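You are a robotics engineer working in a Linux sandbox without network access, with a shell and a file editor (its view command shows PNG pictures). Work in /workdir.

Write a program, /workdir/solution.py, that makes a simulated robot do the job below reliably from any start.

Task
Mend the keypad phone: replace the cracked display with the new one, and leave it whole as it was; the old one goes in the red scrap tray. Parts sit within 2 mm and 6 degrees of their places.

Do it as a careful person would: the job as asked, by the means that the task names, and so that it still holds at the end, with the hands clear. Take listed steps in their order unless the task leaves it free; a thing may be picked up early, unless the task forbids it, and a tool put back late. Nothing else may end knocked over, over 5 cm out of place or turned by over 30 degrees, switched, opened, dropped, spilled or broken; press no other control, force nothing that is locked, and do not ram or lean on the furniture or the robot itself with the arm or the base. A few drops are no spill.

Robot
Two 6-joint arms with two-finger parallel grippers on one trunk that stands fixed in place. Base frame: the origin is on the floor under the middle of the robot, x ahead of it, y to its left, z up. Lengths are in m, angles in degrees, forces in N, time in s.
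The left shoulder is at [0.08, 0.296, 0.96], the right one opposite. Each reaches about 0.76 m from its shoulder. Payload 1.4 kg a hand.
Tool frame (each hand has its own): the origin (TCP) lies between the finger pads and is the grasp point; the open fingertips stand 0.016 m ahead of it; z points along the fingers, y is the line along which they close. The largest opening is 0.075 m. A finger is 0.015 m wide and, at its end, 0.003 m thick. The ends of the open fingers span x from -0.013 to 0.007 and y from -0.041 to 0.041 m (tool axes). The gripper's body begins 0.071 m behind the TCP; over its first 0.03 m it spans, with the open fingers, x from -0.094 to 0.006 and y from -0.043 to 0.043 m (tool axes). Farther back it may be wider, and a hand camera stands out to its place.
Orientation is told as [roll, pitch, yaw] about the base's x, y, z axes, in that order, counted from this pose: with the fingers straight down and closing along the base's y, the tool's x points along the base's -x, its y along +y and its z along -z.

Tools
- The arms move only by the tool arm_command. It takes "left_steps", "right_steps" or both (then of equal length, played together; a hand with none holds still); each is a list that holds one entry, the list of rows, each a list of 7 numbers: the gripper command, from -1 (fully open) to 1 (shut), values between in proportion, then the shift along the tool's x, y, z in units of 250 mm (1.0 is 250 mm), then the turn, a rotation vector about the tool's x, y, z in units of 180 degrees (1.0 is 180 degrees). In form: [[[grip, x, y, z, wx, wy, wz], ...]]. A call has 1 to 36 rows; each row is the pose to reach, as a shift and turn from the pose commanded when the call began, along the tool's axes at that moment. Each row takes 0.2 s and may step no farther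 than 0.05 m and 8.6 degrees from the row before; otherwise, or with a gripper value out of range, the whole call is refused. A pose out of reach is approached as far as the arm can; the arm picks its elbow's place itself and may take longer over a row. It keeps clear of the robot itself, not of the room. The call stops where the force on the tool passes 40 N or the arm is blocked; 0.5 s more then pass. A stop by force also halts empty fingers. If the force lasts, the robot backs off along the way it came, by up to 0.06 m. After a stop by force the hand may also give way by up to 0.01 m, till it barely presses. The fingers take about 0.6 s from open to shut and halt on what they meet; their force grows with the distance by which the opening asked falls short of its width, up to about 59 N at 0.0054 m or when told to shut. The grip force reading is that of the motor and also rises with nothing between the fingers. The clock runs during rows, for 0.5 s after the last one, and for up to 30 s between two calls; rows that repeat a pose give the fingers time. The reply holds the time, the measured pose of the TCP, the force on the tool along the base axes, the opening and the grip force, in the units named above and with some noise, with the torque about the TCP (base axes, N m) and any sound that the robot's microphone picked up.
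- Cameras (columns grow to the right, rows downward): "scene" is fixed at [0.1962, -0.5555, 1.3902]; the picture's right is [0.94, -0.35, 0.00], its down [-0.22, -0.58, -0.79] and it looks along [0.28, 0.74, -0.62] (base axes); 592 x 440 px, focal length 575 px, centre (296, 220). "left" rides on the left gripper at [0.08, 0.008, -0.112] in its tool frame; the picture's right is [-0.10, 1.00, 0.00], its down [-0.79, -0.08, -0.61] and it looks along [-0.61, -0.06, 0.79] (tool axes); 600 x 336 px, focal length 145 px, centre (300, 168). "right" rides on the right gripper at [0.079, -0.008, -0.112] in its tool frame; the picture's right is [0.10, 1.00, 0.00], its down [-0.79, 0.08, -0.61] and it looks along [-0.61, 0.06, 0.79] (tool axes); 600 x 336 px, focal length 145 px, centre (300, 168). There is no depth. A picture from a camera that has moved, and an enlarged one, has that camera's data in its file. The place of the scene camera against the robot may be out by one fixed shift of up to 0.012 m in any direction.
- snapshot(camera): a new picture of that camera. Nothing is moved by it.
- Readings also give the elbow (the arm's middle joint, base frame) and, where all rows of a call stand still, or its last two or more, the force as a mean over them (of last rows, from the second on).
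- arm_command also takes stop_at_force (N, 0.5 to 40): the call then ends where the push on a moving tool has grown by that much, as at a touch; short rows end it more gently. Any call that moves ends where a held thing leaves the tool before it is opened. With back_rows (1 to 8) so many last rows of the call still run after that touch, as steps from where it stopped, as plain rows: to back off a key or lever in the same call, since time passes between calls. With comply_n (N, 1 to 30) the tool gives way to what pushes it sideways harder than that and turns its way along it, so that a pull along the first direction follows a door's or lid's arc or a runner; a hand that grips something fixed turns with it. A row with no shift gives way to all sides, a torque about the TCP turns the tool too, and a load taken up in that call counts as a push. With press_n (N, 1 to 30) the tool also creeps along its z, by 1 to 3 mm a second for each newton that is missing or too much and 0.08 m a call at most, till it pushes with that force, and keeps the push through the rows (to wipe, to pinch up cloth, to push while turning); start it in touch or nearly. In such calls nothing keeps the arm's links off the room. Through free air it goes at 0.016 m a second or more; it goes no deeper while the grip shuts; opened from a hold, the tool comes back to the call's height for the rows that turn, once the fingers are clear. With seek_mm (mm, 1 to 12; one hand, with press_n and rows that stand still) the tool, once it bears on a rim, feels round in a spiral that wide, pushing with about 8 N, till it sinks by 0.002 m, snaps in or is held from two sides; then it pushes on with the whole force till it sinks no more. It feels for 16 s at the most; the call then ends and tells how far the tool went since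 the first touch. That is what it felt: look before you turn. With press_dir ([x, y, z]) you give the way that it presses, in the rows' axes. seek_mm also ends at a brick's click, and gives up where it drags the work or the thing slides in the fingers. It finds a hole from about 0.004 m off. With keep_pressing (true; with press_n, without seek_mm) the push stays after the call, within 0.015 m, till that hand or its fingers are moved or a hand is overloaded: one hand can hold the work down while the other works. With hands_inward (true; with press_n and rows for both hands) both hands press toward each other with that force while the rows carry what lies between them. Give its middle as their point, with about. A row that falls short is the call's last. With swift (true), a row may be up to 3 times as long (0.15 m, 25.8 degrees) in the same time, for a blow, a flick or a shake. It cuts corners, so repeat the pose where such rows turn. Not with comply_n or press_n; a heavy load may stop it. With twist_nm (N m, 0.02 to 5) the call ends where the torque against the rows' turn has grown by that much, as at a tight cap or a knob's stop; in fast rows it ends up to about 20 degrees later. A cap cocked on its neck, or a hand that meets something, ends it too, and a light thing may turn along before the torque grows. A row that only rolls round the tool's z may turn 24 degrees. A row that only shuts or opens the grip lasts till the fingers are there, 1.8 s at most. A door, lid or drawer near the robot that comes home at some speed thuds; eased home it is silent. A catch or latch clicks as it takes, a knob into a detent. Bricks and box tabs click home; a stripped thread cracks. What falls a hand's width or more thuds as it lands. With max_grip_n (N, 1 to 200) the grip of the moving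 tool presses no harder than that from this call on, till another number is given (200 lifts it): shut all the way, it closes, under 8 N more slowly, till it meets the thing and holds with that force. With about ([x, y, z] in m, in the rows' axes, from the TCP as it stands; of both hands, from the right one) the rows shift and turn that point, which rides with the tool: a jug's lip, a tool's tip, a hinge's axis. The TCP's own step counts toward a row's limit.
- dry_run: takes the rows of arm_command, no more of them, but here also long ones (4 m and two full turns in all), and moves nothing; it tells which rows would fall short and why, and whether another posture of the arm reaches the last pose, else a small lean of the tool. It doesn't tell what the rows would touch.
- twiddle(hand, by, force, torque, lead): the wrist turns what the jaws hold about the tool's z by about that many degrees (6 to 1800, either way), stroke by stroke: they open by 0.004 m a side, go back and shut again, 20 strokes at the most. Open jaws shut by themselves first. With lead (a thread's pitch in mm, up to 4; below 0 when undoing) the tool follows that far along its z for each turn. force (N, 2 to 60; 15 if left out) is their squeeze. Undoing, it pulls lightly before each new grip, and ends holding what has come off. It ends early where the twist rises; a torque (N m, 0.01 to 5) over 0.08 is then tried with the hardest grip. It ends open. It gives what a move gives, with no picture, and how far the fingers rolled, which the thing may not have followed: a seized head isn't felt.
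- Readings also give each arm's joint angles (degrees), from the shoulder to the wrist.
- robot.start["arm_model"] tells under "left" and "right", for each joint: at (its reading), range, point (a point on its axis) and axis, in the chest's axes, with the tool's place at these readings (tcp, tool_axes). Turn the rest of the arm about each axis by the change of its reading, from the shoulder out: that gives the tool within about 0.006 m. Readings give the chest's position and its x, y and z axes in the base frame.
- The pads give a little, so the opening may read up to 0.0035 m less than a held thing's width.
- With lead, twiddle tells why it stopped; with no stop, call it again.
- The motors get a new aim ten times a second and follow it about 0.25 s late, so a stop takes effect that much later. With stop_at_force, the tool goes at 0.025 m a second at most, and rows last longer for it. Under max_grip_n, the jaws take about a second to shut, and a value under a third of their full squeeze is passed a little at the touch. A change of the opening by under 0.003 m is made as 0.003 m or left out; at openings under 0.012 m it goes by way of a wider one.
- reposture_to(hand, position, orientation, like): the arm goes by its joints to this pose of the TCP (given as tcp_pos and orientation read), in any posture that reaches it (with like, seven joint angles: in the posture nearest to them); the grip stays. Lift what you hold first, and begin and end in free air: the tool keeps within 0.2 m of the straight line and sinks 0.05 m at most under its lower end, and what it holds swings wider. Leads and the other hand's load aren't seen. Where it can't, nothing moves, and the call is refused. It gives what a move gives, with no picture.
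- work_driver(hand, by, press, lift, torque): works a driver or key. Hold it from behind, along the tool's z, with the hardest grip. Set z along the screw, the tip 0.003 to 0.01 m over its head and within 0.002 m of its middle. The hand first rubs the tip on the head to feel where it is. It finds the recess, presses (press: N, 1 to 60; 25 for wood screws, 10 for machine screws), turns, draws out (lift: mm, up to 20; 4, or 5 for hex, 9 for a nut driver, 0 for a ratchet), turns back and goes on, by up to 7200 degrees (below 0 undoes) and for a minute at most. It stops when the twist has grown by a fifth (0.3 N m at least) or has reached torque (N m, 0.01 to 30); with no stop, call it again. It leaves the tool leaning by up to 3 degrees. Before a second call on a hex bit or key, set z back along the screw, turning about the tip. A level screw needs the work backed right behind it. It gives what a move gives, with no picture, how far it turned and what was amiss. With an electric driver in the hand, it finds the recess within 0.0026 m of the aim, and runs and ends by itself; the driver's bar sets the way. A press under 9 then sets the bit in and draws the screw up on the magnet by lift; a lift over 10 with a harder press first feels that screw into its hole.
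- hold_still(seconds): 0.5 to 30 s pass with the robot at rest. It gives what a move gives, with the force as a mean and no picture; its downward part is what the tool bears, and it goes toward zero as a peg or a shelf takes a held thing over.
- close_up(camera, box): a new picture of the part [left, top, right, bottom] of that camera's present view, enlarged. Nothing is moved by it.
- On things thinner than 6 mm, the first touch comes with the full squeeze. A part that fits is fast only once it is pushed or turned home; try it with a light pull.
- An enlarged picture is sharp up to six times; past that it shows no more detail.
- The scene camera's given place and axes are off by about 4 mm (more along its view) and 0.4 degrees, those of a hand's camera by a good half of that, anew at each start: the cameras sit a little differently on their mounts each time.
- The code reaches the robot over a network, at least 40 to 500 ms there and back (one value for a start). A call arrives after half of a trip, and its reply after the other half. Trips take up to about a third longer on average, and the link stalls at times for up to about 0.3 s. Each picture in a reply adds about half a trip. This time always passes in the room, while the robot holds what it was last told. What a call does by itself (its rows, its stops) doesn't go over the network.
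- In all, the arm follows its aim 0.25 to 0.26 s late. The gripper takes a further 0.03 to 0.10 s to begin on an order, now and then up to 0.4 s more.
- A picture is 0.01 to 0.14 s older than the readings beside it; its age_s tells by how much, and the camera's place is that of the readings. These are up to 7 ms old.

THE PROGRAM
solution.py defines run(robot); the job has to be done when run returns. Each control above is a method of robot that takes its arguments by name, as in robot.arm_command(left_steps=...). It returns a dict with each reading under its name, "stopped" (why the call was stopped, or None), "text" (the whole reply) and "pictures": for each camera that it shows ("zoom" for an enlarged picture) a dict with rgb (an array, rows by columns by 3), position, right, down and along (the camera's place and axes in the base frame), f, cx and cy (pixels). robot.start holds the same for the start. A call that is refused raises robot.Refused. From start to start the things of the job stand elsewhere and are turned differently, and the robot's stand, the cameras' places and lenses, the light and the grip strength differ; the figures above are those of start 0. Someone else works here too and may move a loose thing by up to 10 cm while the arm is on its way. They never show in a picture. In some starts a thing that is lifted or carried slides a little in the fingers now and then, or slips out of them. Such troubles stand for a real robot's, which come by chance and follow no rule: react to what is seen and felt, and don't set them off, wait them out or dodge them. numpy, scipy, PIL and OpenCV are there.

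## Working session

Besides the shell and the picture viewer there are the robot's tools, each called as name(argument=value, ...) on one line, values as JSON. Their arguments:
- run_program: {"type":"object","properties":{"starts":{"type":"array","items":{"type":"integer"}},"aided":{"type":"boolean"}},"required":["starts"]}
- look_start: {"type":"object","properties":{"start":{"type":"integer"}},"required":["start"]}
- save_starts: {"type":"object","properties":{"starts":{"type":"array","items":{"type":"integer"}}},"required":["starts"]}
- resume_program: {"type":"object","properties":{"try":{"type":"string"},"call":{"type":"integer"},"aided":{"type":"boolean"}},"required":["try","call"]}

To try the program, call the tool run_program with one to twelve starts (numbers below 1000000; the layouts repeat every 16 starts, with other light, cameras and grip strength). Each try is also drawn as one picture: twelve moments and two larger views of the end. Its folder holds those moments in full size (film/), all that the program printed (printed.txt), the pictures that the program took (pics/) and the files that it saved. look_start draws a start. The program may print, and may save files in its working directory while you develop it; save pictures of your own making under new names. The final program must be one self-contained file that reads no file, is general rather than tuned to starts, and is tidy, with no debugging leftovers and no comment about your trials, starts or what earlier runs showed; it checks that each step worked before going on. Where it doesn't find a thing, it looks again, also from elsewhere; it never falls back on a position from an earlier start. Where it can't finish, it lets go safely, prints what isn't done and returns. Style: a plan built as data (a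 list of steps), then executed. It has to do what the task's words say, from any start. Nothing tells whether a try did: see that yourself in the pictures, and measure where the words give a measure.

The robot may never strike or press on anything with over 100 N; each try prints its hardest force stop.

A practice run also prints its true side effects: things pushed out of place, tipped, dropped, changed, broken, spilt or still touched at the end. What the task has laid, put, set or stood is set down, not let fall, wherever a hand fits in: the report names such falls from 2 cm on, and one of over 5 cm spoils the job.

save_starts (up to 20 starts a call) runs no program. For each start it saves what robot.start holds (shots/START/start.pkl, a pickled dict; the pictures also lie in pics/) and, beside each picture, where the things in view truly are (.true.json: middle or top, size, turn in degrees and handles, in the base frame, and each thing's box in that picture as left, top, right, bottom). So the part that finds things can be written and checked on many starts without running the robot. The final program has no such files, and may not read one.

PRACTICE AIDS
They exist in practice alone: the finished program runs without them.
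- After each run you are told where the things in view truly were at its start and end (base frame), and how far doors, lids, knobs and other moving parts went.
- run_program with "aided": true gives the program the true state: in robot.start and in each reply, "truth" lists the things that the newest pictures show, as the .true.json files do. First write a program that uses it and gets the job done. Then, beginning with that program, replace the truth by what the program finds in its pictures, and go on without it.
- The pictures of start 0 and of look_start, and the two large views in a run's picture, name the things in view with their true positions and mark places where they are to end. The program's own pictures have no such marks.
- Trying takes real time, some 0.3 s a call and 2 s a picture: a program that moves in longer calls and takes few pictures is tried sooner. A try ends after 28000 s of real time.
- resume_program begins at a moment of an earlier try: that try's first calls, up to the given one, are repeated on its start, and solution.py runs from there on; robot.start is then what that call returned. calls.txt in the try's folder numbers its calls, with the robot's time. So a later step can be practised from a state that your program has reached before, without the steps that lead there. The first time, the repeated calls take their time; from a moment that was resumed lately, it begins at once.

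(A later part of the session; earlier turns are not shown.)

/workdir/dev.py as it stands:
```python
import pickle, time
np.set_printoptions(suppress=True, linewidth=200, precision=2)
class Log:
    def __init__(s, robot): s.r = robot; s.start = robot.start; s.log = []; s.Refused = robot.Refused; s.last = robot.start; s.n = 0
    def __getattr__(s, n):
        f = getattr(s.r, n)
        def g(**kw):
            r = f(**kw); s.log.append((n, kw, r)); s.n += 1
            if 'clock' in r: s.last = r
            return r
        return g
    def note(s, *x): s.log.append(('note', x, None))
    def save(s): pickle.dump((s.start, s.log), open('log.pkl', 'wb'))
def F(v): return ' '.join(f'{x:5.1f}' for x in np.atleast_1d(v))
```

```bash
cd /workdir && ls -la && wc -l src/*.py && cat mk.sh
```

```text
total 12416
drwxr-xr-x  8 agent agent    4096 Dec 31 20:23 .
drwxr-xr-x 22 root  root     4096 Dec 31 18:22 ..
-rw-r--r--  1 agent agent 5930970 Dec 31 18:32 all_scene.png
-rw-r--r--  1 agent agent     629 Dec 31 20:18 dev.py
-rw-r--r--  1 agent agent    1296 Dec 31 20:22 lg.py
-rw-r--r--  1 agent agent 2506608 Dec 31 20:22 m.png
-rw-r--r--  1 agent agent 4147536 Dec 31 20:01 m2.png
-rwxr-xr-x  1 agent agent     166 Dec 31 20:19 mk.sh
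-rw-r--r--  1 agent agent     542 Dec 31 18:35 mont.py
drwxr-xr-x  2 agent agent    4096 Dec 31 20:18 old
drwxr-xr-x  2 agent agent    4096 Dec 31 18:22 pics
-rw-r--r--  1 agent agent    1072 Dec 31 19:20 plot.py
drwxr-xr-x 38 agent agent    4096 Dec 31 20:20 runs
drwxr-xr-x 18 agent agent    4096 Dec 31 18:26 shots
-rw-r--r--  1 agent agent     848 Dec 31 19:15 shots.py
-rw-r--r--  1 agent agent   56606 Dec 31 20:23 solution.py
drwxr-xr-x  2 agent agent    4096 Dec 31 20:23 src
drwxr-xr-x  3 agent agent    4096 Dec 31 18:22 start0
-rw-r--r--  1 agent agent     775 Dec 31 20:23 t_search.py
-rw-r--r--  1 agent agent     505 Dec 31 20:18 x1.py
  330 src/a_vision.py
  100 src/b_models.py
  215 src/c_arm.py
  522 src/d_job.py
 1167 total
#!/bin/bash
# ./mk.sh [extra.py]  dev build
cat src/a_*.py src/b_*.py src/c_*.py $(ls src/d_*.py 2>/dev/null) dev.py $1 > solution.py && python3 -c "import solution"
```

```bash
cd /workdir && cat src/a_vision.py
```

```text
"""Replace the cracked display of the keypad phone.

Lengths are in mm and angles in degrees. Poses are 4 x 4 matrices in the frame of the repair jig:
its origin is on the table under the middle of the phone, x points to the keypad and z up.
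Things are located by fitting solid models to the colour borders in the hand cameras' pictures.
"""
import copy

import cv2
import numpy as np
from scipy.spatial.transform import Rotation


class Trouble(Exception):
    """A step did not go as planned."""


# ---------------------------------------------------------------- geometry

def frame(shift=(0, 0, 0), turn=(0, 0, 0)):
    pose = np.eye(4)
    pose[:3, :3] = Rotation.from_rotvec(turn, degrees=True).as_matrix()
    pose[:3, 3] = shift
    return pose


def inv(pose):
    return np.linalg.inv(pose)


def apply(pose, points):
    return points @ pose[:3, :3].T + pose[:3, 3]


def twist(pose):
    return np.r_[pose[:3, 3], Rotation.from_matrix(pose[:3, :3]).as_rotvec(degrees=True)]


def gap(a, b):
    """Shift and turn from pose a to pose b, along the axes that both are given in."""
    turn = Rotation.from_matrix(b[:3, :3] @ a[:3, :3].T).as_rotvec(degrees=True)
    return np.r_[b[:3, 3] - a[:3, 3], turn]


def raised(pose, height):
    return frame((0, 0, height)) @ pose


def heading(pose):
    return np.degrees(np.arctan2(pose[1, 0], pose[0, 0]))


def flat(x, y, z, yaw=0):
    return frame((x, y, z), (0, 0, yaw))


# ---------------------------------------------------------------- solid models

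COLOURS = dict(  # red, green, blue, and how far the log brightness may vary
    table=(150, 120, 85, .3), plate=(180, 185, 195, .25), plate_side=(115, 105, 100, .4),
    orange=(170, 80, 45, .25), orange_side=(105, 42, 18, .3), black=(42, 43, 45, .3),
    blue=(48, 68, 125, .35), yellow=(175, 130, 20, .35), white=(200, 202, 205, .25),
    red=(180, 55, 48, .3), red_side=(135, 33, 28, .3), green=(60, 145, 80, .3),
    glass=(30, 34, 42, .5), teal=(10, 135, 180, .3), finger=(52, 51, 50, .3),
    circuit=(50, 90, 72, .4), ivory=(200, 202, 190, .25), steel=(135, 143, 155, .45),
    steel_side=(100, 92, 78, .5), grey=(150, 153, 157, .35), unknown=(110, 110, 110, 9))
PAINTS = list(COLOURS)


def shade(rgb):
    """Log brightness, and two log colour ratios that shadows hardly change."""
    r, g, b = np.moveaxis(np.log(np.asarray(rgb, np.float32) + 20), -1, 0)
    return np.stack([(r + g + b) / 3, r - g, b - g], -1)


SHADES = shade([COLOURS[name][:3] for name in PAINTS])
SPREADS = np.array([np.diag([COLOURS[name][3], .035, .035]) ** 2 + np.outer(hue, hue)
                    for name, hue in zip(PAINTS, SHADES * [0, .25, .25])])


def outline(box, z, radii):
    (x0, x1), (y0, y1) = sorted(box[:2]), sorted(box[2:])
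    points = []
    for k, (x, y, dx, dy) in enumerate([(x1, y1, -1, -1), (x0, y1, 1, -1),
                                        (x0, y0, 1, 1), (x1, y0, -1, 1)]):
        for a in np.radians(90 * k + np.linspace(0, 90, 5 if radii[k] else 1)):
            points.append([x + radii[k] * (dx + np.cos(a)), y + radii[k] * (dy + np.sin(a)), z])
    return np.array(points)


class Solid:
    """A block over the box (x0, x1, y0, y1) that may taper to another box at its top.

    `edges` names those that are looked for: t(op), b(ottom) and v(ertical).
    """

    def __init__(self, box, z0, z1, paint, radii=(0, 0, 0, 0), top=None, side=None, edges='tbv'):
        low, high = outline(box, z0, radii), outline(top or box, z1, radii)
        normals = np.cross(np.roll(low, -1, 0) - low, high - low)
        normals /= np.linalg.norm(normals, axis=1)[:, None]
        self.planes = np.vstack([[0, 0, 1, -z1], [0, 0, -1, z0],
                                 np.c_[normals, -(normals * low).sum(1)]])
        ends = dict(t=(high, np.roll(high, -1, 0)), b=(low, np.roll(low, -1, 0)), v=(low, high))
        self.edges = np.concatenate([np.zeros((0, 2, 3))] + [np.stack(ends[k], 1) for k in edges])
        side = side or (paint + '_side' if paint + '_side' in COLOURS else paint)
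        self.paints = np.array([PAINTS.index(paint)] + [PAINTS.index(side)] * (len(low) + 1))
        self.corners = np.vstack([low, high])

    def moved(self, pose):
        other = copy.copy(self)
        other.corners, other.edges = apply(pose, self.corners), apply(pose, self.edges)
        other.planes = self.planes @ inv(pose)
        return other


def corners(solids):
    return np.vstack([solid.corners for solid in solids])


def cast(scene, rays):
    """Depth and paint where the rays meet a scene of (solids, pose in the camera) pairs."""
    depth = np.full(len(rays), np.inf)
    paint = np.full(len(rays), PAINTS.index('unknown'))
    for solids, pose in scene:
        origin, ways = inv(pose)[:3, 3], rays @ pose[:3, :3]
        for solid in solids:
            seen = apply(pose, solid.corners)
            near = np.arange(len(rays))
            if seen[:, 2].min() > 1:
                span = seen[:, :2] / seen[:, 2:]
                near = near[((rays[:, :2] >= span.min(0)) & (rays[:, :2] <= span.max(0))).all(1)]
            slope = ways[near] @ solid.planes[:, :3].T + 1e-12
            reach = -(solid.planes[:, :3] @ origin + solid.planes[:, 3]) / slope
            entries = np.where(slope < 0, reach, -np.inf)
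            entry, leave = entries.max(1), np.where(slope > 0, reach, np.inf).min(1)
            hit = (entry <= leave) & (entry > 0) & (entry < depth[near])
            depth[near[hit]] = entry[hit]
            paint[near[hit]] = solid.paints[entries.argmax(1)[hit]]
    return depth, paint


# ---------------------------------------------------------------- seeing

class Picture:
    def __init__(self, data):
        self.rgb = data['rgb']  #dev
        self.smooth = cv2.GaussianBlur(data['rgb'].astype(np.float32), (0, 0), .7)
        self.size = np.array(self.smooth.shape[1::-1])
        self.focal, self.centre = data['f'], np.array([data['cx'], data['cy']]) - .5
        self.pose = frame(np.array(data['position']) * 1000)
        axes = np.array([data['right'], data['down'], data['along']]).T
        self.pose[:3, :3] = Rotation.from_matrix(axes).as_matrix()

    def project(self, points):
        return self.centre + self.focal * points[..., :2] / np.maximum(points[..., 2:], 10)

    def rays(self, pixels):
        return np.c_[(pixels - self.centre) / self.focal, np.ones(len(pixels))]

    def holds(self, pixels):
        return ((pixels > 3) & (pixels < self.size - 4)).all(-1)

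    def sample(self, pixels):
        pixels = pixels.astype(np.float32)
        return cv2.remap(self.smooth, pixels[..., 0], pixels[..., 1], cv2.INTER_LINEAR,
                         borderMode=cv2.BORDER_REPLICATE)


class Borders:
    """Points on a model's edges at which a change of colour should show in the picture."""

    def __init__(self, picture, solids, pose, others, spacing=5):
        self.picture = picture
        edges = np.concatenate([solid.edges for solid in solids])
        ends = picture.project(apply(pose, edges))
        counts = np.minimum(np.linalg.norm(ends[:, 1] - ends[:, 0], axis=1) / spacing + .5, 150)
        counts = counts.astype(int)
        edges = np.repeat(edges, counts, axis=0)
        shares = np.concatenate([(np.arange(n) + .5) / max(n, 1) for n in counts])
        self.ways = edges[:, 1] - edges[:, 0]
        self.points = edges[:, 0] + self.ways * shares[:, None]
        pixels, normals = self.in_picture(pose)
        beside = pixels + np.array([-2, -.05, .05, 2])[:, None, None] * normals
        depth, paint = cast([(solids, pose)] + others, picture.rays(beside.reshape(-1, 2)))
        depth, paint = depth.reshape(4, -1), paint.reshape(4, -1)
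        step = SHADES[paint[3]] - SHADES[paint[0]]
        metric = np.linalg.inv(SPREADS[paint[0]] + SPREADS[paint[3]])
        own_depth = apply(pose, self.points)[:, 2]
        keep = (picture.holds(pixels) & (own_depth > 20) & (depth[1:3].min(0) > own_depth - .4)
                & (paint[0] == paint[1]) & (paint[2] == paint[3])
                & (paint != PAINTS.index('unknown')).all(0)
                & (np.einsum('ni,nij,nj->n', step, metric, step) > 2))
        self.points, self.ways = self.points[keep], self.ways[keep]
        self.step, self.metric = step[keep], metric[keep]
        self.weights = np.einsum('nij,nj->ni', self.metric, self.step)

    def in_picture(self, pose):
        pixels = self.picture.project(apply(pose, self.points))
        along = self.picture.project(apply(pose, self.points + 1e-4 * self.ways)) - pixels
        along /= np.linalg.norm(along, axis=1)[:, None] + 1e-12
        return pixels, np.c_[-along[:, 1], along[:, 0]]

    def match(self, pose, reach):
        """For each point the nearest such change within reach: place, normal and strength."""
        pixels, normals = self.in_picture(pose)
        offsets = np.arange(-reach - 2, reach + 2.01, .5)
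        lines = pixels[:, None] + offsets[:, None] * normals[:, None]
        along = (normals[:, ::-1] * [1, -1])[:, None]
        profile = sum(self.picture.sample(lines + k * along) for k in (-1.5, 0, 1.5)) / 3
        offsets = offsets[4:-4]
        slope = np.linalg.norm(profile[:, 5:-3] - profile[:, 3:-5], axis=2)
        step = shade(profile[:, 8:]) - shade(profile[:, :-8])
        size = (self.weights * self.step).sum(1)[:, None]
        share = np.maximum(np.einsum('ntc,nc->nt', step, self.weights) / size, 0)
        likeness = share * np.sqrt(size / (((step @ self.metric) * step).sum(2) + 1e-6))
        peak = np.zeros_like(slope)
        peak[:, 1:-1] = (slope[:, 1:-1] >= slope[:, :-2]) & (slope[:, 1:-1] > slope[:, 2:])
        score = (peak * np.minimum(share / .4, 1 + .1 * np.minimum(share, 1))
                 * np.clip((likeness - .3) / .4, 0, 1) * np.minimum(slope / 5, 1))
        best = np.clip((score * np.exp(-.5 * (offsets / reach) ** 2)).argmax(1), 1, len(offsets) - 2)
        rows = np.arange(len(best))
        a, b, c = (slope[rows, best + k] for k in (-1, 0, 1))
        found = offsets[best] + .25 * np.clip((a - c) / np.minimum(a - 2 * b + c, -1e-6), -1, 1)
        strength = np.minimum(score[rows, best], 1)
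        return pixels + found[:, None] * normals, normals, strength * (strength > .2)


class Fit:
    """A model's pose in the camera, refined from a guess that is good to about `leeway`.

    `quality` is the share of the expected borders that the picture bears out.
    """

    def __init__(self, picture, solids, guess, others, leeway, reaches=(8, 5, 3, 2, 2)):
        self.pose, self.quality, self.count = guess, 0., 0
        prior = self.certainty = np.diag(np.array(leeway, float) ** -2)
        for reach in reaches:
            borders = Borders(picture, solids, self.pose, others)
            if len(borders.points) < 15:
                self.quality = 0.
                return
            goals, normals, strength = borders.match(self.pose, reach)
            for _ in range(4):
                seen = apply(self.pose, borders.points)
                miss = ((goals - picture.project(seen)) * normals).sum(1)
                push = np.c_[normals, -(normals * seen[:, :2]).sum(1) / seen[:, 2]]
                push = push * (picture.focal / seen[:, 2:]) @ self.pose[:3, :3]
                effect = np.c_[push, np.radians(np.cross(borders.points, push))]
                weight = strength / (1 + (3 * miss / reach) ** 2) ** 2 / 4
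                self.certainty = effect.T @ (effect * weight[:, None]) + prior
                move = np.linalg.solve(self.certainty, effect.T @ (weight * miss)
                                       + prior @ twist(inv(self.pose) @ guess))
                self.pose = self.pose @ frame(move[:3], move[3:])
            borne_out = (strength > 0) & (np.abs(miss) < 1.2)
            self.quality, self.count = borne_out.mean(), borne_out.sum()
            self.points, self.good = borders.points, borne_out  #dev


HUE_FIRST = np.float32([1, 6, 6])


def align(picture, solids, guess, others, span, turn=0):
    """The shift and turn of a guessed pose in its own plane that suits the picture best."""
    borders = Borders(picture, solids, guess, others, spacing=9)
    if len(borders.points) < 8:
        return guess
    blur = max(2, span / 12 * picture.focal / guess[2, 3] / 1.5)
    image = cv2.GaussianBlur(shade(picture.smooth), (0, 0), blur) * HUE_FIRST
    slopes = np.dstack([cv2.Sobel(image, -1, 1, 0), cv2.Sobel(image, -1, 0, 1)]) / 8
    slopes /= np.linalg.norm(slopes, axis=2, keepdims=True) + .08 / blur
    colour = borders.weights / HUE_FIRST
    colour /= np.linalg.norm(colour, axis=1)[:, None]
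    x, y = np.meshgrid(*[np.linspace(-span, span, 25)] * 2)
    shifts = np.c_[x.ravel(), y.ravel(), np.zeros(x.size)]
    best = (-1, guess)
    for yaw in np.linspace(-turn, turn, 2 * int(np.ceil(turn / 2.5)) + 1):
        pose = guess @ flat(0, 0, 0, yaw)
        normals = borders.in_picture(pose)[1]
        wanted = np.c_[normals[:, :1] * colour, normals[:, 1:] * colour].astype(np.float32)
        points = apply(pose, borders.points) + (shifts @ guess[:3, :3].T)[:, None]
        pixels = np.round(picture.project(points)).astype(int)
        inside = picture.holds(pixels)
        pixels[~inside] = 0
        agreement = np.einsum('snc,nc->sn', slopes[pixels[..., 1], pixels[..., 0]], wanted)
        scores = (np.maximum(agreement, 0) ** 2 * inside).mean(1)
        if scores.max() > best[0]:
            best = (scores.max(), guess @ flat(*shifts[scores.argmax()], yaw))
    return best[1]


def from_above(picture, view, box, height, grain):
    """The level plane at that height as a map of shades, its points, and their pixels."""
    x, y = np.meshgrid(np.arange(box[0], box[1], grain), np.arange(box[2], box[3], grain))
    points = np.dstack([x, y, np.full(x.shape, height)])
    pixels = picture.project(apply(view, points))
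    return shade(picture.sample(pixels)), points, pixels


def sightings(picture, view, solids, foot, box, yaws, count=4, grain=2.):
    """The upright poses in a box of the table at which the picture looks most like a model."""
    extent = corners(solids)
    radius = np.linalg.norm(extent[:, :2], axis=1).max() + 6
    steps = np.arange(-int(radius / grain), int(radius / grain) + 1) * grain
    wider = np.array(box) + [-radius, radius, -radius, radius]
    image, points, _ = from_above(picture, view, wider, foot + extent[:, 2].max(), grain)
    image = cv2.GaussianBlur(image * np.float32([1, 3, 3]), (0, 0), 1)
    found = []
    for yaw in yaws:
        size = np.abs(apply(flat(0, 0, 0, yaw), extent)[:, :2]).max(0) + 6
        x, y = np.meshgrid(steps[np.abs(steps) <= size[0]], steps[np.abs(steps) <= size[1]])
        far = frame((0, 0, 5000), (180, 0, 0))
        rays = np.c_[x.ravel() / 5000, -y.ravel() / 5000, np.ones(x.size)]
        paint = cast([(solids, far @ flat(0, 0, 0, yaw)), (TABLE, far @ flat(0, 0, -50))], rays)[1]
        pattern = cv2.GaussianBlur(SHADES[paint].reshape(*x.shape, 3) * np.float32([1, 3, 3]), (0, 0), 1)
        scores = cv2.matchTemplate(image, pattern, cv2.TM_CCOEFF)
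        energy = ((pattern - pattern.mean((0, 1))) ** 2).sum()
        scores = cv2.matchTemplate(image, pattern, cv2.TM_CCOEFF_NORMED) * np.clip(3 * scores / energy, 0, 1)
        for _ in range(count):
            row, column = np.unravel_index(scores.argmax(), scores.shape)
            place = points[row + x.shape[0] // 2, column + x.shape[1] // 2]
            found.append((scores[row, column], flat(place[0], place[1], foot, yaw)))
            cv2.circle(scores, (int(column), int(row)), int(20 / grain), -1, -1)
    chosen = []
    for score, pose in sorted(found, key=lambda entry: -entry[0]):
        if score > .3 and all(np.linalg.norm(gap(pose, other)[:2]) > 20 for other in chosen):
            chosen.append(pose)
            print('     sighting', round(float(score), 2), np.round(pose[:2, 3]), round(heading(pose)))  #dev
    return chosen[:count]
```

```bash
cd /workdir && cat src/b_models.py src/c_arm.py
```

```text
# ---------------------------------------------------------------- the things

BOTH = (-1, 1)
TABLE = [Solid((-900, 900, -900, 900), -5, 0, 'table', edges='')]


def centred(x, y):
    return -x, x, -y, y


def jig_model():
    solids = [Solid(centred(88, 43), 0, 8, 'plate', [6] * 4, edges='t'),
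              Solid((-30, 30, -41.5, -34), 8, 8.05, 'unknown', edges=''),
              Solid(centred(55, 16), 8, 20.6, 'unknown', edges='')]
    for s in BOTH:
        solids += [Solid((s * 28, s * 40, t * 27.6, t * 33.5), 8, 23.8, 'orange') for t in BOTH]
        solids.append(Solid((s * 67, s * 72.5, -13, 13), 8, 23.8, 'orange'))
    return solids


def body_model():
    solids = [Solid(centred(65, 26), 0, 8.4, 'black', [7] * 4),
              Solid(centred(60.2, 22.15), 8, 8.42, 'circuit', edges='t'),
              Solid((9.1, 48.2, -19.1, 19.1), 8.4, 10, 'ivory', edges='t'),
              Solid((-58.6, -51.6, -7.4, 7.4), 8.4, 12, 'plate', side='unknown', edges='t'),
              Solid((48.3, 49.6, -19.3, 19.3), 8.4, 11.5, 'black', top=(49.4, 49.6, -19.3, 19.3))]
    for s in BOTH:
        solids += [Solid((-43.35, -4.65, s * 16.85, s * 18), 8.4, 10.2, 'ivory',
                         top=(-43.35, -4.65, s * 17.25, s * 18)),
                   Solid((s * 19.35 - 24, s * 20.5 - 24, -16.85, 16.85), 8.4, 10.2, 'ivory',
                         top=(s * 19.75 - 24, s * 20.5 - 24, -16.85, 16.85)),
                   Solid((1.7, 48.3, s * 19.3, s * 20.6), 8.4, 11.5, 'black',
                         top=(1.7, 48.3, s * 20.4, s * 20.6))]
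    return solids


def display_model():
    return [Solid(centred(19, 16.5), 0, 5, 'ivory'),
            Solid(centred(17.5, 15), 4.9, 5.02, 'glass', edges='t')]


def retainer_model():
    solids = [Solid((22, 31, -10, 10), 0, 1.5, 'steel', edges='t')]
    for s in BOTH:
        solids += [Solid((-22, 22, s * 15, s * 19.5), 5.8, 6.8, 'steel', edges='t'),
                   Solid((s * 16.9, s * 22, -15, 15), 5.8, 6.8, 'steel', edges='t'),
                   Solid((-22, 22, s * 18.5, s * 19.5), 0, 5.8, 'unknown', edges=''),
                   Solid((s * 21, s * 22, -19.5, 19.5), 0, 5.8, 'unknown', edges='')]
    return solids


def keypad_model():
    solids = [Solid(centred(23, 19), 0, 1.6, 'grey'), Solid(centred(21, 17), 1.6, 9.2, 'black')]
    for row, x in enumerate(np.arange(-2, 3) * 8.34):
        for y, paint in zip((-11.15, 0, 11.15), ['white'] * 3 if row else ['green', 'white', 'red']):
            solids.append(Solid((x - 3.72, x + 3.72, y - 5.12, y + 5.12), 9.2, 9.22, paint, edges='t'))
    return solids


def cover_model():
    low, high = 6.7, 8.3
    solids = [Solid((-6.5, 2.8, -26, 26), low, high, 'blue', top=(-6.5, 2.8, -25, 25))]
    for s, end, radii in ((-1, -42.5, (0, 7, 7, 0)), (1, 47.3, (7, 0, 0, 7))):
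        solids += [Solid((end + s * 2, s * 65, -26, 26), 0, low, 'blue', radii),
                   Solid((end, s * 65, -26, 26), low, high, 'blue', radii, (end, s * 64, -25, 25)),
                   Solid((-44.5, 49.3, s * 24, s * 26), 0, low, 'blue')]
        for x0, x1, y in ((-42.5, -6.5, 15.5), (2.8, 47.3, 17.75)):
            solids.append(Solid((x0, x1, s * y, s * 26), low, high, 'blue', top=(x0, x1, s * y, s * 25)))
    return solids


def guard_model():
    return ([Solid(centred(4.45, 28.95), 11.6, 13.8, 'yellow')]
            + [Solid((-4.5, 4.5, s * 26.3, s * 28.95), 0, 11.6, 'yellow') for s in BOTH])


def tray_model():
    solids = [Solid(centred(55, 45), 0, 4, 'red', edges='')]
    for s in BOTH:
        solids += [Solid((-60, 60, s * 45, s * 50), 0, 22, 'red'),
                   Solid((s * 55, s * 60, -45, 45), 0, 22, 'red')]
    return solids


def board_model():
    return [Solid(centred(45, 40), 0, 3, 'teal')]


def finger_model(opening):
    sections = [(16, -4, 7, 0, 2.75), (1.8, -16.9, 7, 0, 5.26),
                (-11.5, -24.4, 7.1, 0, 7.55), (-45, -44.5, 7.2, .3, 21.4)]
    solids = []
    for s in BOTH:
        cuts = [(z, (x0, x1, s * (opening / 2 + y0), s * (opening / 2 + y1)))
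                for z, x0, x1, y0, y1 in sections]
        solids += [Solid(box, z0, z1, 'finger', top=top, edges='tv')
                   for (z1, top), (z0, box) in zip(cuts, cuts[1:])]
    return solids


# ---------------------------------------------------------------- the arms

JOINTS = [0, 1, 3, 4, 5, 6]                       # the readings that belong to real joints
DOWN = np.diag([-1., 1., -1., 1.])                # the tool with its fingers straight down
TIPS = frame((1.5, 0, 16))                        # the middle of the fingertips in the tool frame
WIDE_OPEN = 75.
LAG_BACK = np.array([-.17, -.85, -.55, -.15, -.28, -.2])   # what friction keeps from each joint
LAG_FORTH = np.array([.17, .85, .1, .15, .28, .2])


def hand_pose(tips, turn=0, tilt=0):
    """The tool with its fingertips at a point, turned about the vertical and leaning back."""
    return frame(tips, (0, 0, turn)) @ DOWN @ frame(turn=(0, -tilt, 0)) @ inv(TIPS)


def read_pose(reply, side):
    pose = frame(np.array(reply[side + '_tcp_pos']) * 1000)
    pose[:3, :3] = Rotation.from_euler('xyz', reply[side + '_orientation'], degrees=True).as_matrix()
    return pose @ DOWN


def steps_between(a, b):
    """The way from pose a to pose b in steps that a row may take."""
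    span = twist(inv(a) @ b)
    count = int(max(np.linalg.norm(span[:3]) / 45, np.linalg.norm(span[3:]) / 8)) + 1
    return [a @ frame(span[:3] * k / count, span[3:] * k / count) for k in range(1, count + 1)]


class Chain:
    """An arm's kinematics in the robot's base frame."""

    def __init__(self, start, side):
        model = start['arm_model'][side]
        chest = np.array([0, 0, start['chest position'][2]])
        self.at, self.limits = np.array(model['at'])[JOINTS], np.array(model['range'])[JOINTS]
        self.points = (np.array(model['point'])[JOINTS] + chest) * 1000
        self.axes = np.array(model['axis'])[JOINTS]
        self.axes /= np.linalg.norm(self.axes, axis=1)[:, None]
        self.tool = frame((np.array(model['tcp']) + chest) * 1000)
        self.tool[:3, :3] = Rotation.from_matrix(np.array(model['tool_axes']).T).as_matrix()

    def motion(self, angles):
        """The tool's pose, and how it changes with each joint."""
        turns = Rotation.from_rotvec(self.axes * (angles - self.at)[:, None], degrees=True)
        link, axes, points = np.eye(4), [], []
        for axis, point, turn in zip(self.axes, self.points, turns.as_matrix()):
            axes.append(link[:3, :3] @ axis)
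            points.append(apply(link, point))
            link[:3, :3] = link[:3, :3] @ turn
            link[:3, 3] = points[-1] - link[:3, :3] @ point
        pose = link @ self.tool
        return pose, np.c_[np.radians(np.cross(axes, pose[:3, 3] - points)), axes].T

    def pose(self, angles):
        return self.motion(angles)[0]

    def solve(self, goal, angles):
        """The joint angles nearest to those given that reach a pose, and whether they do."""
        angles, scale = np.array(angles, float), np.array([1, 1, 1, 3, 3, 3])
        for _ in range(30):
            pose, effect = self.motion(angles)
            miss, effect = gap(pose, goal) * scale, effect * scale[:, None]
            if np.abs(miss).max() < 1e-3:
                return angles, True
            move = np.linalg.solve(effect.T @ effect + 1e-3 * np.eye(6), effect.T @ miss)
            angles += move * min(1, 30 / np.abs(move).max())
        return angles, False


class Arm:
    """One arm, with a Kalman filter that learns from its camera where the hand truly is.

    The filter's state: six joint offsets, six backlashes, and the robot's place (x, y, z, yaw).
    """

    def __init__(self, robot, side):
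        self.robot, self.side = robot, side
        self.chain = Chain(robot.start, side)
        self.angles, self.slack = self.chain.at.copy(), np.zeros(6)
        self.state = np.r_[np.zeros(6), .15, np.zeros(9)]
        self.doubt = np.diag(np.r_[1, 2, 3, 3, 2, 2, np.full(6, .07), 15, 15, 10, 2] ** 2)
        self.take(robot.start)
        self.aim, self.opening = read_pose(robot.start, side), WIDE_OPEN
        self.lens = Picture(robot.start['pictures'][side])
        self.eye = inv(self.aim) @ self.lens.pose
        self.calibrated, self.sounds = False, ''

    def take(self, reply):
        """Take in a reply's readings."""
        self.width = reply[self.side + '_grip_width'] * 1000
        self.force = np.array(reply[self.side + '_force'])
        angles = np.array(reply[self.side + '_joint angles'])[JOINTS]
        pose, effect = self.chain.motion(angles)
        angles += np.linalg.solve(effect.T @ effect + np.eye(6),
                                  effect.T @ gap(pose, read_pose(reply, self.side)))
        change, self.angles = angles - self.angles, angles
        self.slack = np.clip(self.slack - change / .15, -1, 1)
        change = np.abs(change)
        self.doubt[:6, :6] += np.diag(.04 ** 2 * np.minimum(1, change / .3) + .03 ** 2 * change)

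    def base(self, state=None):
        return flat(*(self.state if state is None else state)[12:16])

    def tool(self, state=None):
        state = self.state if state is None else state
        return self.base(state) @ self.chain.pose(self.angles + state[:6] + state[6:12] * self.slack)

    def view(self):
        """The jig frame as the camera sees it."""
        return inv(self.tool() @ self.eye)

    def correct(self, fit, place, loose=False):
        """Learn from the fit of a thing at a place; a loose thing's place is corrected with it."""
        def placed(state):
            return place @ flat(state[16], state[17], 0, state[18])

        def miss(state):
            return twist(inv(self.tool(state) @ self.eye @ fit.pose) @ placed(state))

        state = before = np.r_[self.state, 0, 0, 0]
        doubt = np.diag(np.r_[np.zeros(16), np.full(3, 1e4 * loose)])
        doubt[:16, :16] = self.doubt
        noise = np.linalg.inv(fit.certainty) + .05 ** 2 * np.eye(6)
        for _ in range(3):
            error = miss(state)
            effect = np.array([(miss(state + d) - error) / .01 for d in .01 * np.eye(19)]).T
            gain = doubt @ effect.T @ np.linalg.inv(effect @ doubt @ effect.T + noise)
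            state = before - gain @ (error + effect @ (before - state))
        self.state, self.doubt = state[:16], (doubt - gain @ effect @ doubt)[:16, :16]
        return placed(state)

    def angles_for(self, goal):
        """The readings at which the tool truly has this pose, or None if it is out of reach."""
        goal = inv(self.base()) @ goal
        out = goal[:2, 3] - self.chain.points[0, :2]
        sense = np.sign(self.chain.axes[0, 2])
        swing = sense * np.degrees(np.arctan2(out[1], out[0]))
        roll = (swing - sense * heading(goal @ DOWN) + 180) % 360 - 180
        angles, solved = self.chain.solve(goal, [swing, 50, 75, 50, 90, roll])
        angles[5] = (angles[5] + 180) % 360 - 180
        angles -= self.state[:6]
        low, high = self.chain.limits.T
        if solved and (angles > low + 2).all() and (angles < high - 2).all() and angles[2] > 36:
            backlash = self.state[6:12]
            change = angles - backlash * self.slack - self.angles
            return angles - backlash * np.clip(self.slack - change / .05, -1, 1)
        return None

    def look(self, points, zoom=(2.4, 6)):
        """A close-up round these points of the jig frame."""
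        size = self.lens.size
        pixels = self.lens.project(apply(self.view(), points))
        half = size / 2 / np.clip((size / (np.ptp(pixels, axis=0) + 10)).min(), *zoom)
        middle = np.clip((pixels.min(0) + pixels.max(0)) / 2, half, size - half)
        box = [int(round(value)) for value in np.r_[middle - half, middle + half]]
        return Picture(self.robot.close_up(camera=self.side, box=box)['pictures']['zoom'])

    def send(self, aims, **options):
        """Play poses of the base frame as rows. Gives the reason if the robot stopped them."""
        aims = [step for a, b in zip([self.aim] + aims, aims) for step in steps_between(a, b)]
        for first in range(0, len(aims), 36):
            moves = [twist(inv(self.aim) @ aim) for aim in aims[first:first + 36]]
            rows = [np.r_[1 - 2 * self.opening / WIDE_OPEN, move[:3] / 250, move[3:] / 180].tolist()
                    for move in moves]
            reply = self.robot.arm_command(**{self.side + '_steps': [rows]}, **options)
            before, aimed = self.angles, self.chain.solve(self.aim, self.angles)[0]  #dev
            self.take(reply)
            self.aim = aims[first + len(rows) - 1]
            self.robot.note('send', self.side, before, aimed, self.angles, self.chain.solve(self.aim, self.angles)[0], len(rows), options, self.width, self.force)  #dev
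            self.sounds += str(reply.get('heard', ''))
            if reply['stopped']:
                self.aim = read_pose(reply, self.side)
                print('    stopped:', reply['stopped'][:110])  #dev
                return reply['stopped']
        return None

    def move(self, goal, pace=30., **options):
        """Go straight to a pose at `pace` mm a row, making up for each joint's friction."""
        angles = self.angles_for(goal)
        if angles is None:
            raise Trouble('a pose is out of reach')
        aimed = self.chain.solve(self.aim, self.angles)[0]
        change = angles - self.angles
        moving = np.abs(change) > .06
        lag = np.where(moving, np.where(change > 0, LAG_FORTH, LAG_BACK), aimed - self.angles)
        first, last = self.angles + lag, self.angles + lag + change * moving
        if np.abs(change).max() > 8:
            first = aimed
        ends = [self.chain.pose(first), self.chain.pose(last)]
        count = max(np.linalg.norm(gap(*ends)[:3]) / pace, np.abs(change).max() / 6)
        shares = np.linspace(0, 1, int(np.ceil(max(1.25 * count, 2))) + 1)
        aims = []
        for share in shares - .035 * np.sin(2 * np.pi * shares):
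            aims.append(self.chain.pose(first + share * (last - first)))
            aims[-1][2, 3] = (1 - share) * ends[0][2, 3] + share * ends[1][2, 3]
        return self.send(aims, **options)

    def settle(self):
        """Drop the push that a press has left on."""
        pose = self.chain.pose(self.angles)
        orientation = Rotation.from_matrix((pose @ DOWN)[:3, :3]).as_euler('xyz', degrees=True)
        self.take(self.robot.reposture_to(hand=self.side, position=(pose[:3, 3] / 1000).tolist(),
                                          orientation=orientation.tolist(),
                                          like=np.insert(self.angles, 2, 0).tolist()))
        self.aim = pose

    def relax(self):
        """Aim at where the arm stands, so that it neither presses nor creeps on."""
        return self.send([self.chain.pose(self.angles + (LAG_BACK + LAG_FORTH) / 2)])

    def grip(self, opening, rows=4, **options):
        self.opening = opening
        return self.send([self.aim] * rows, **options)
```

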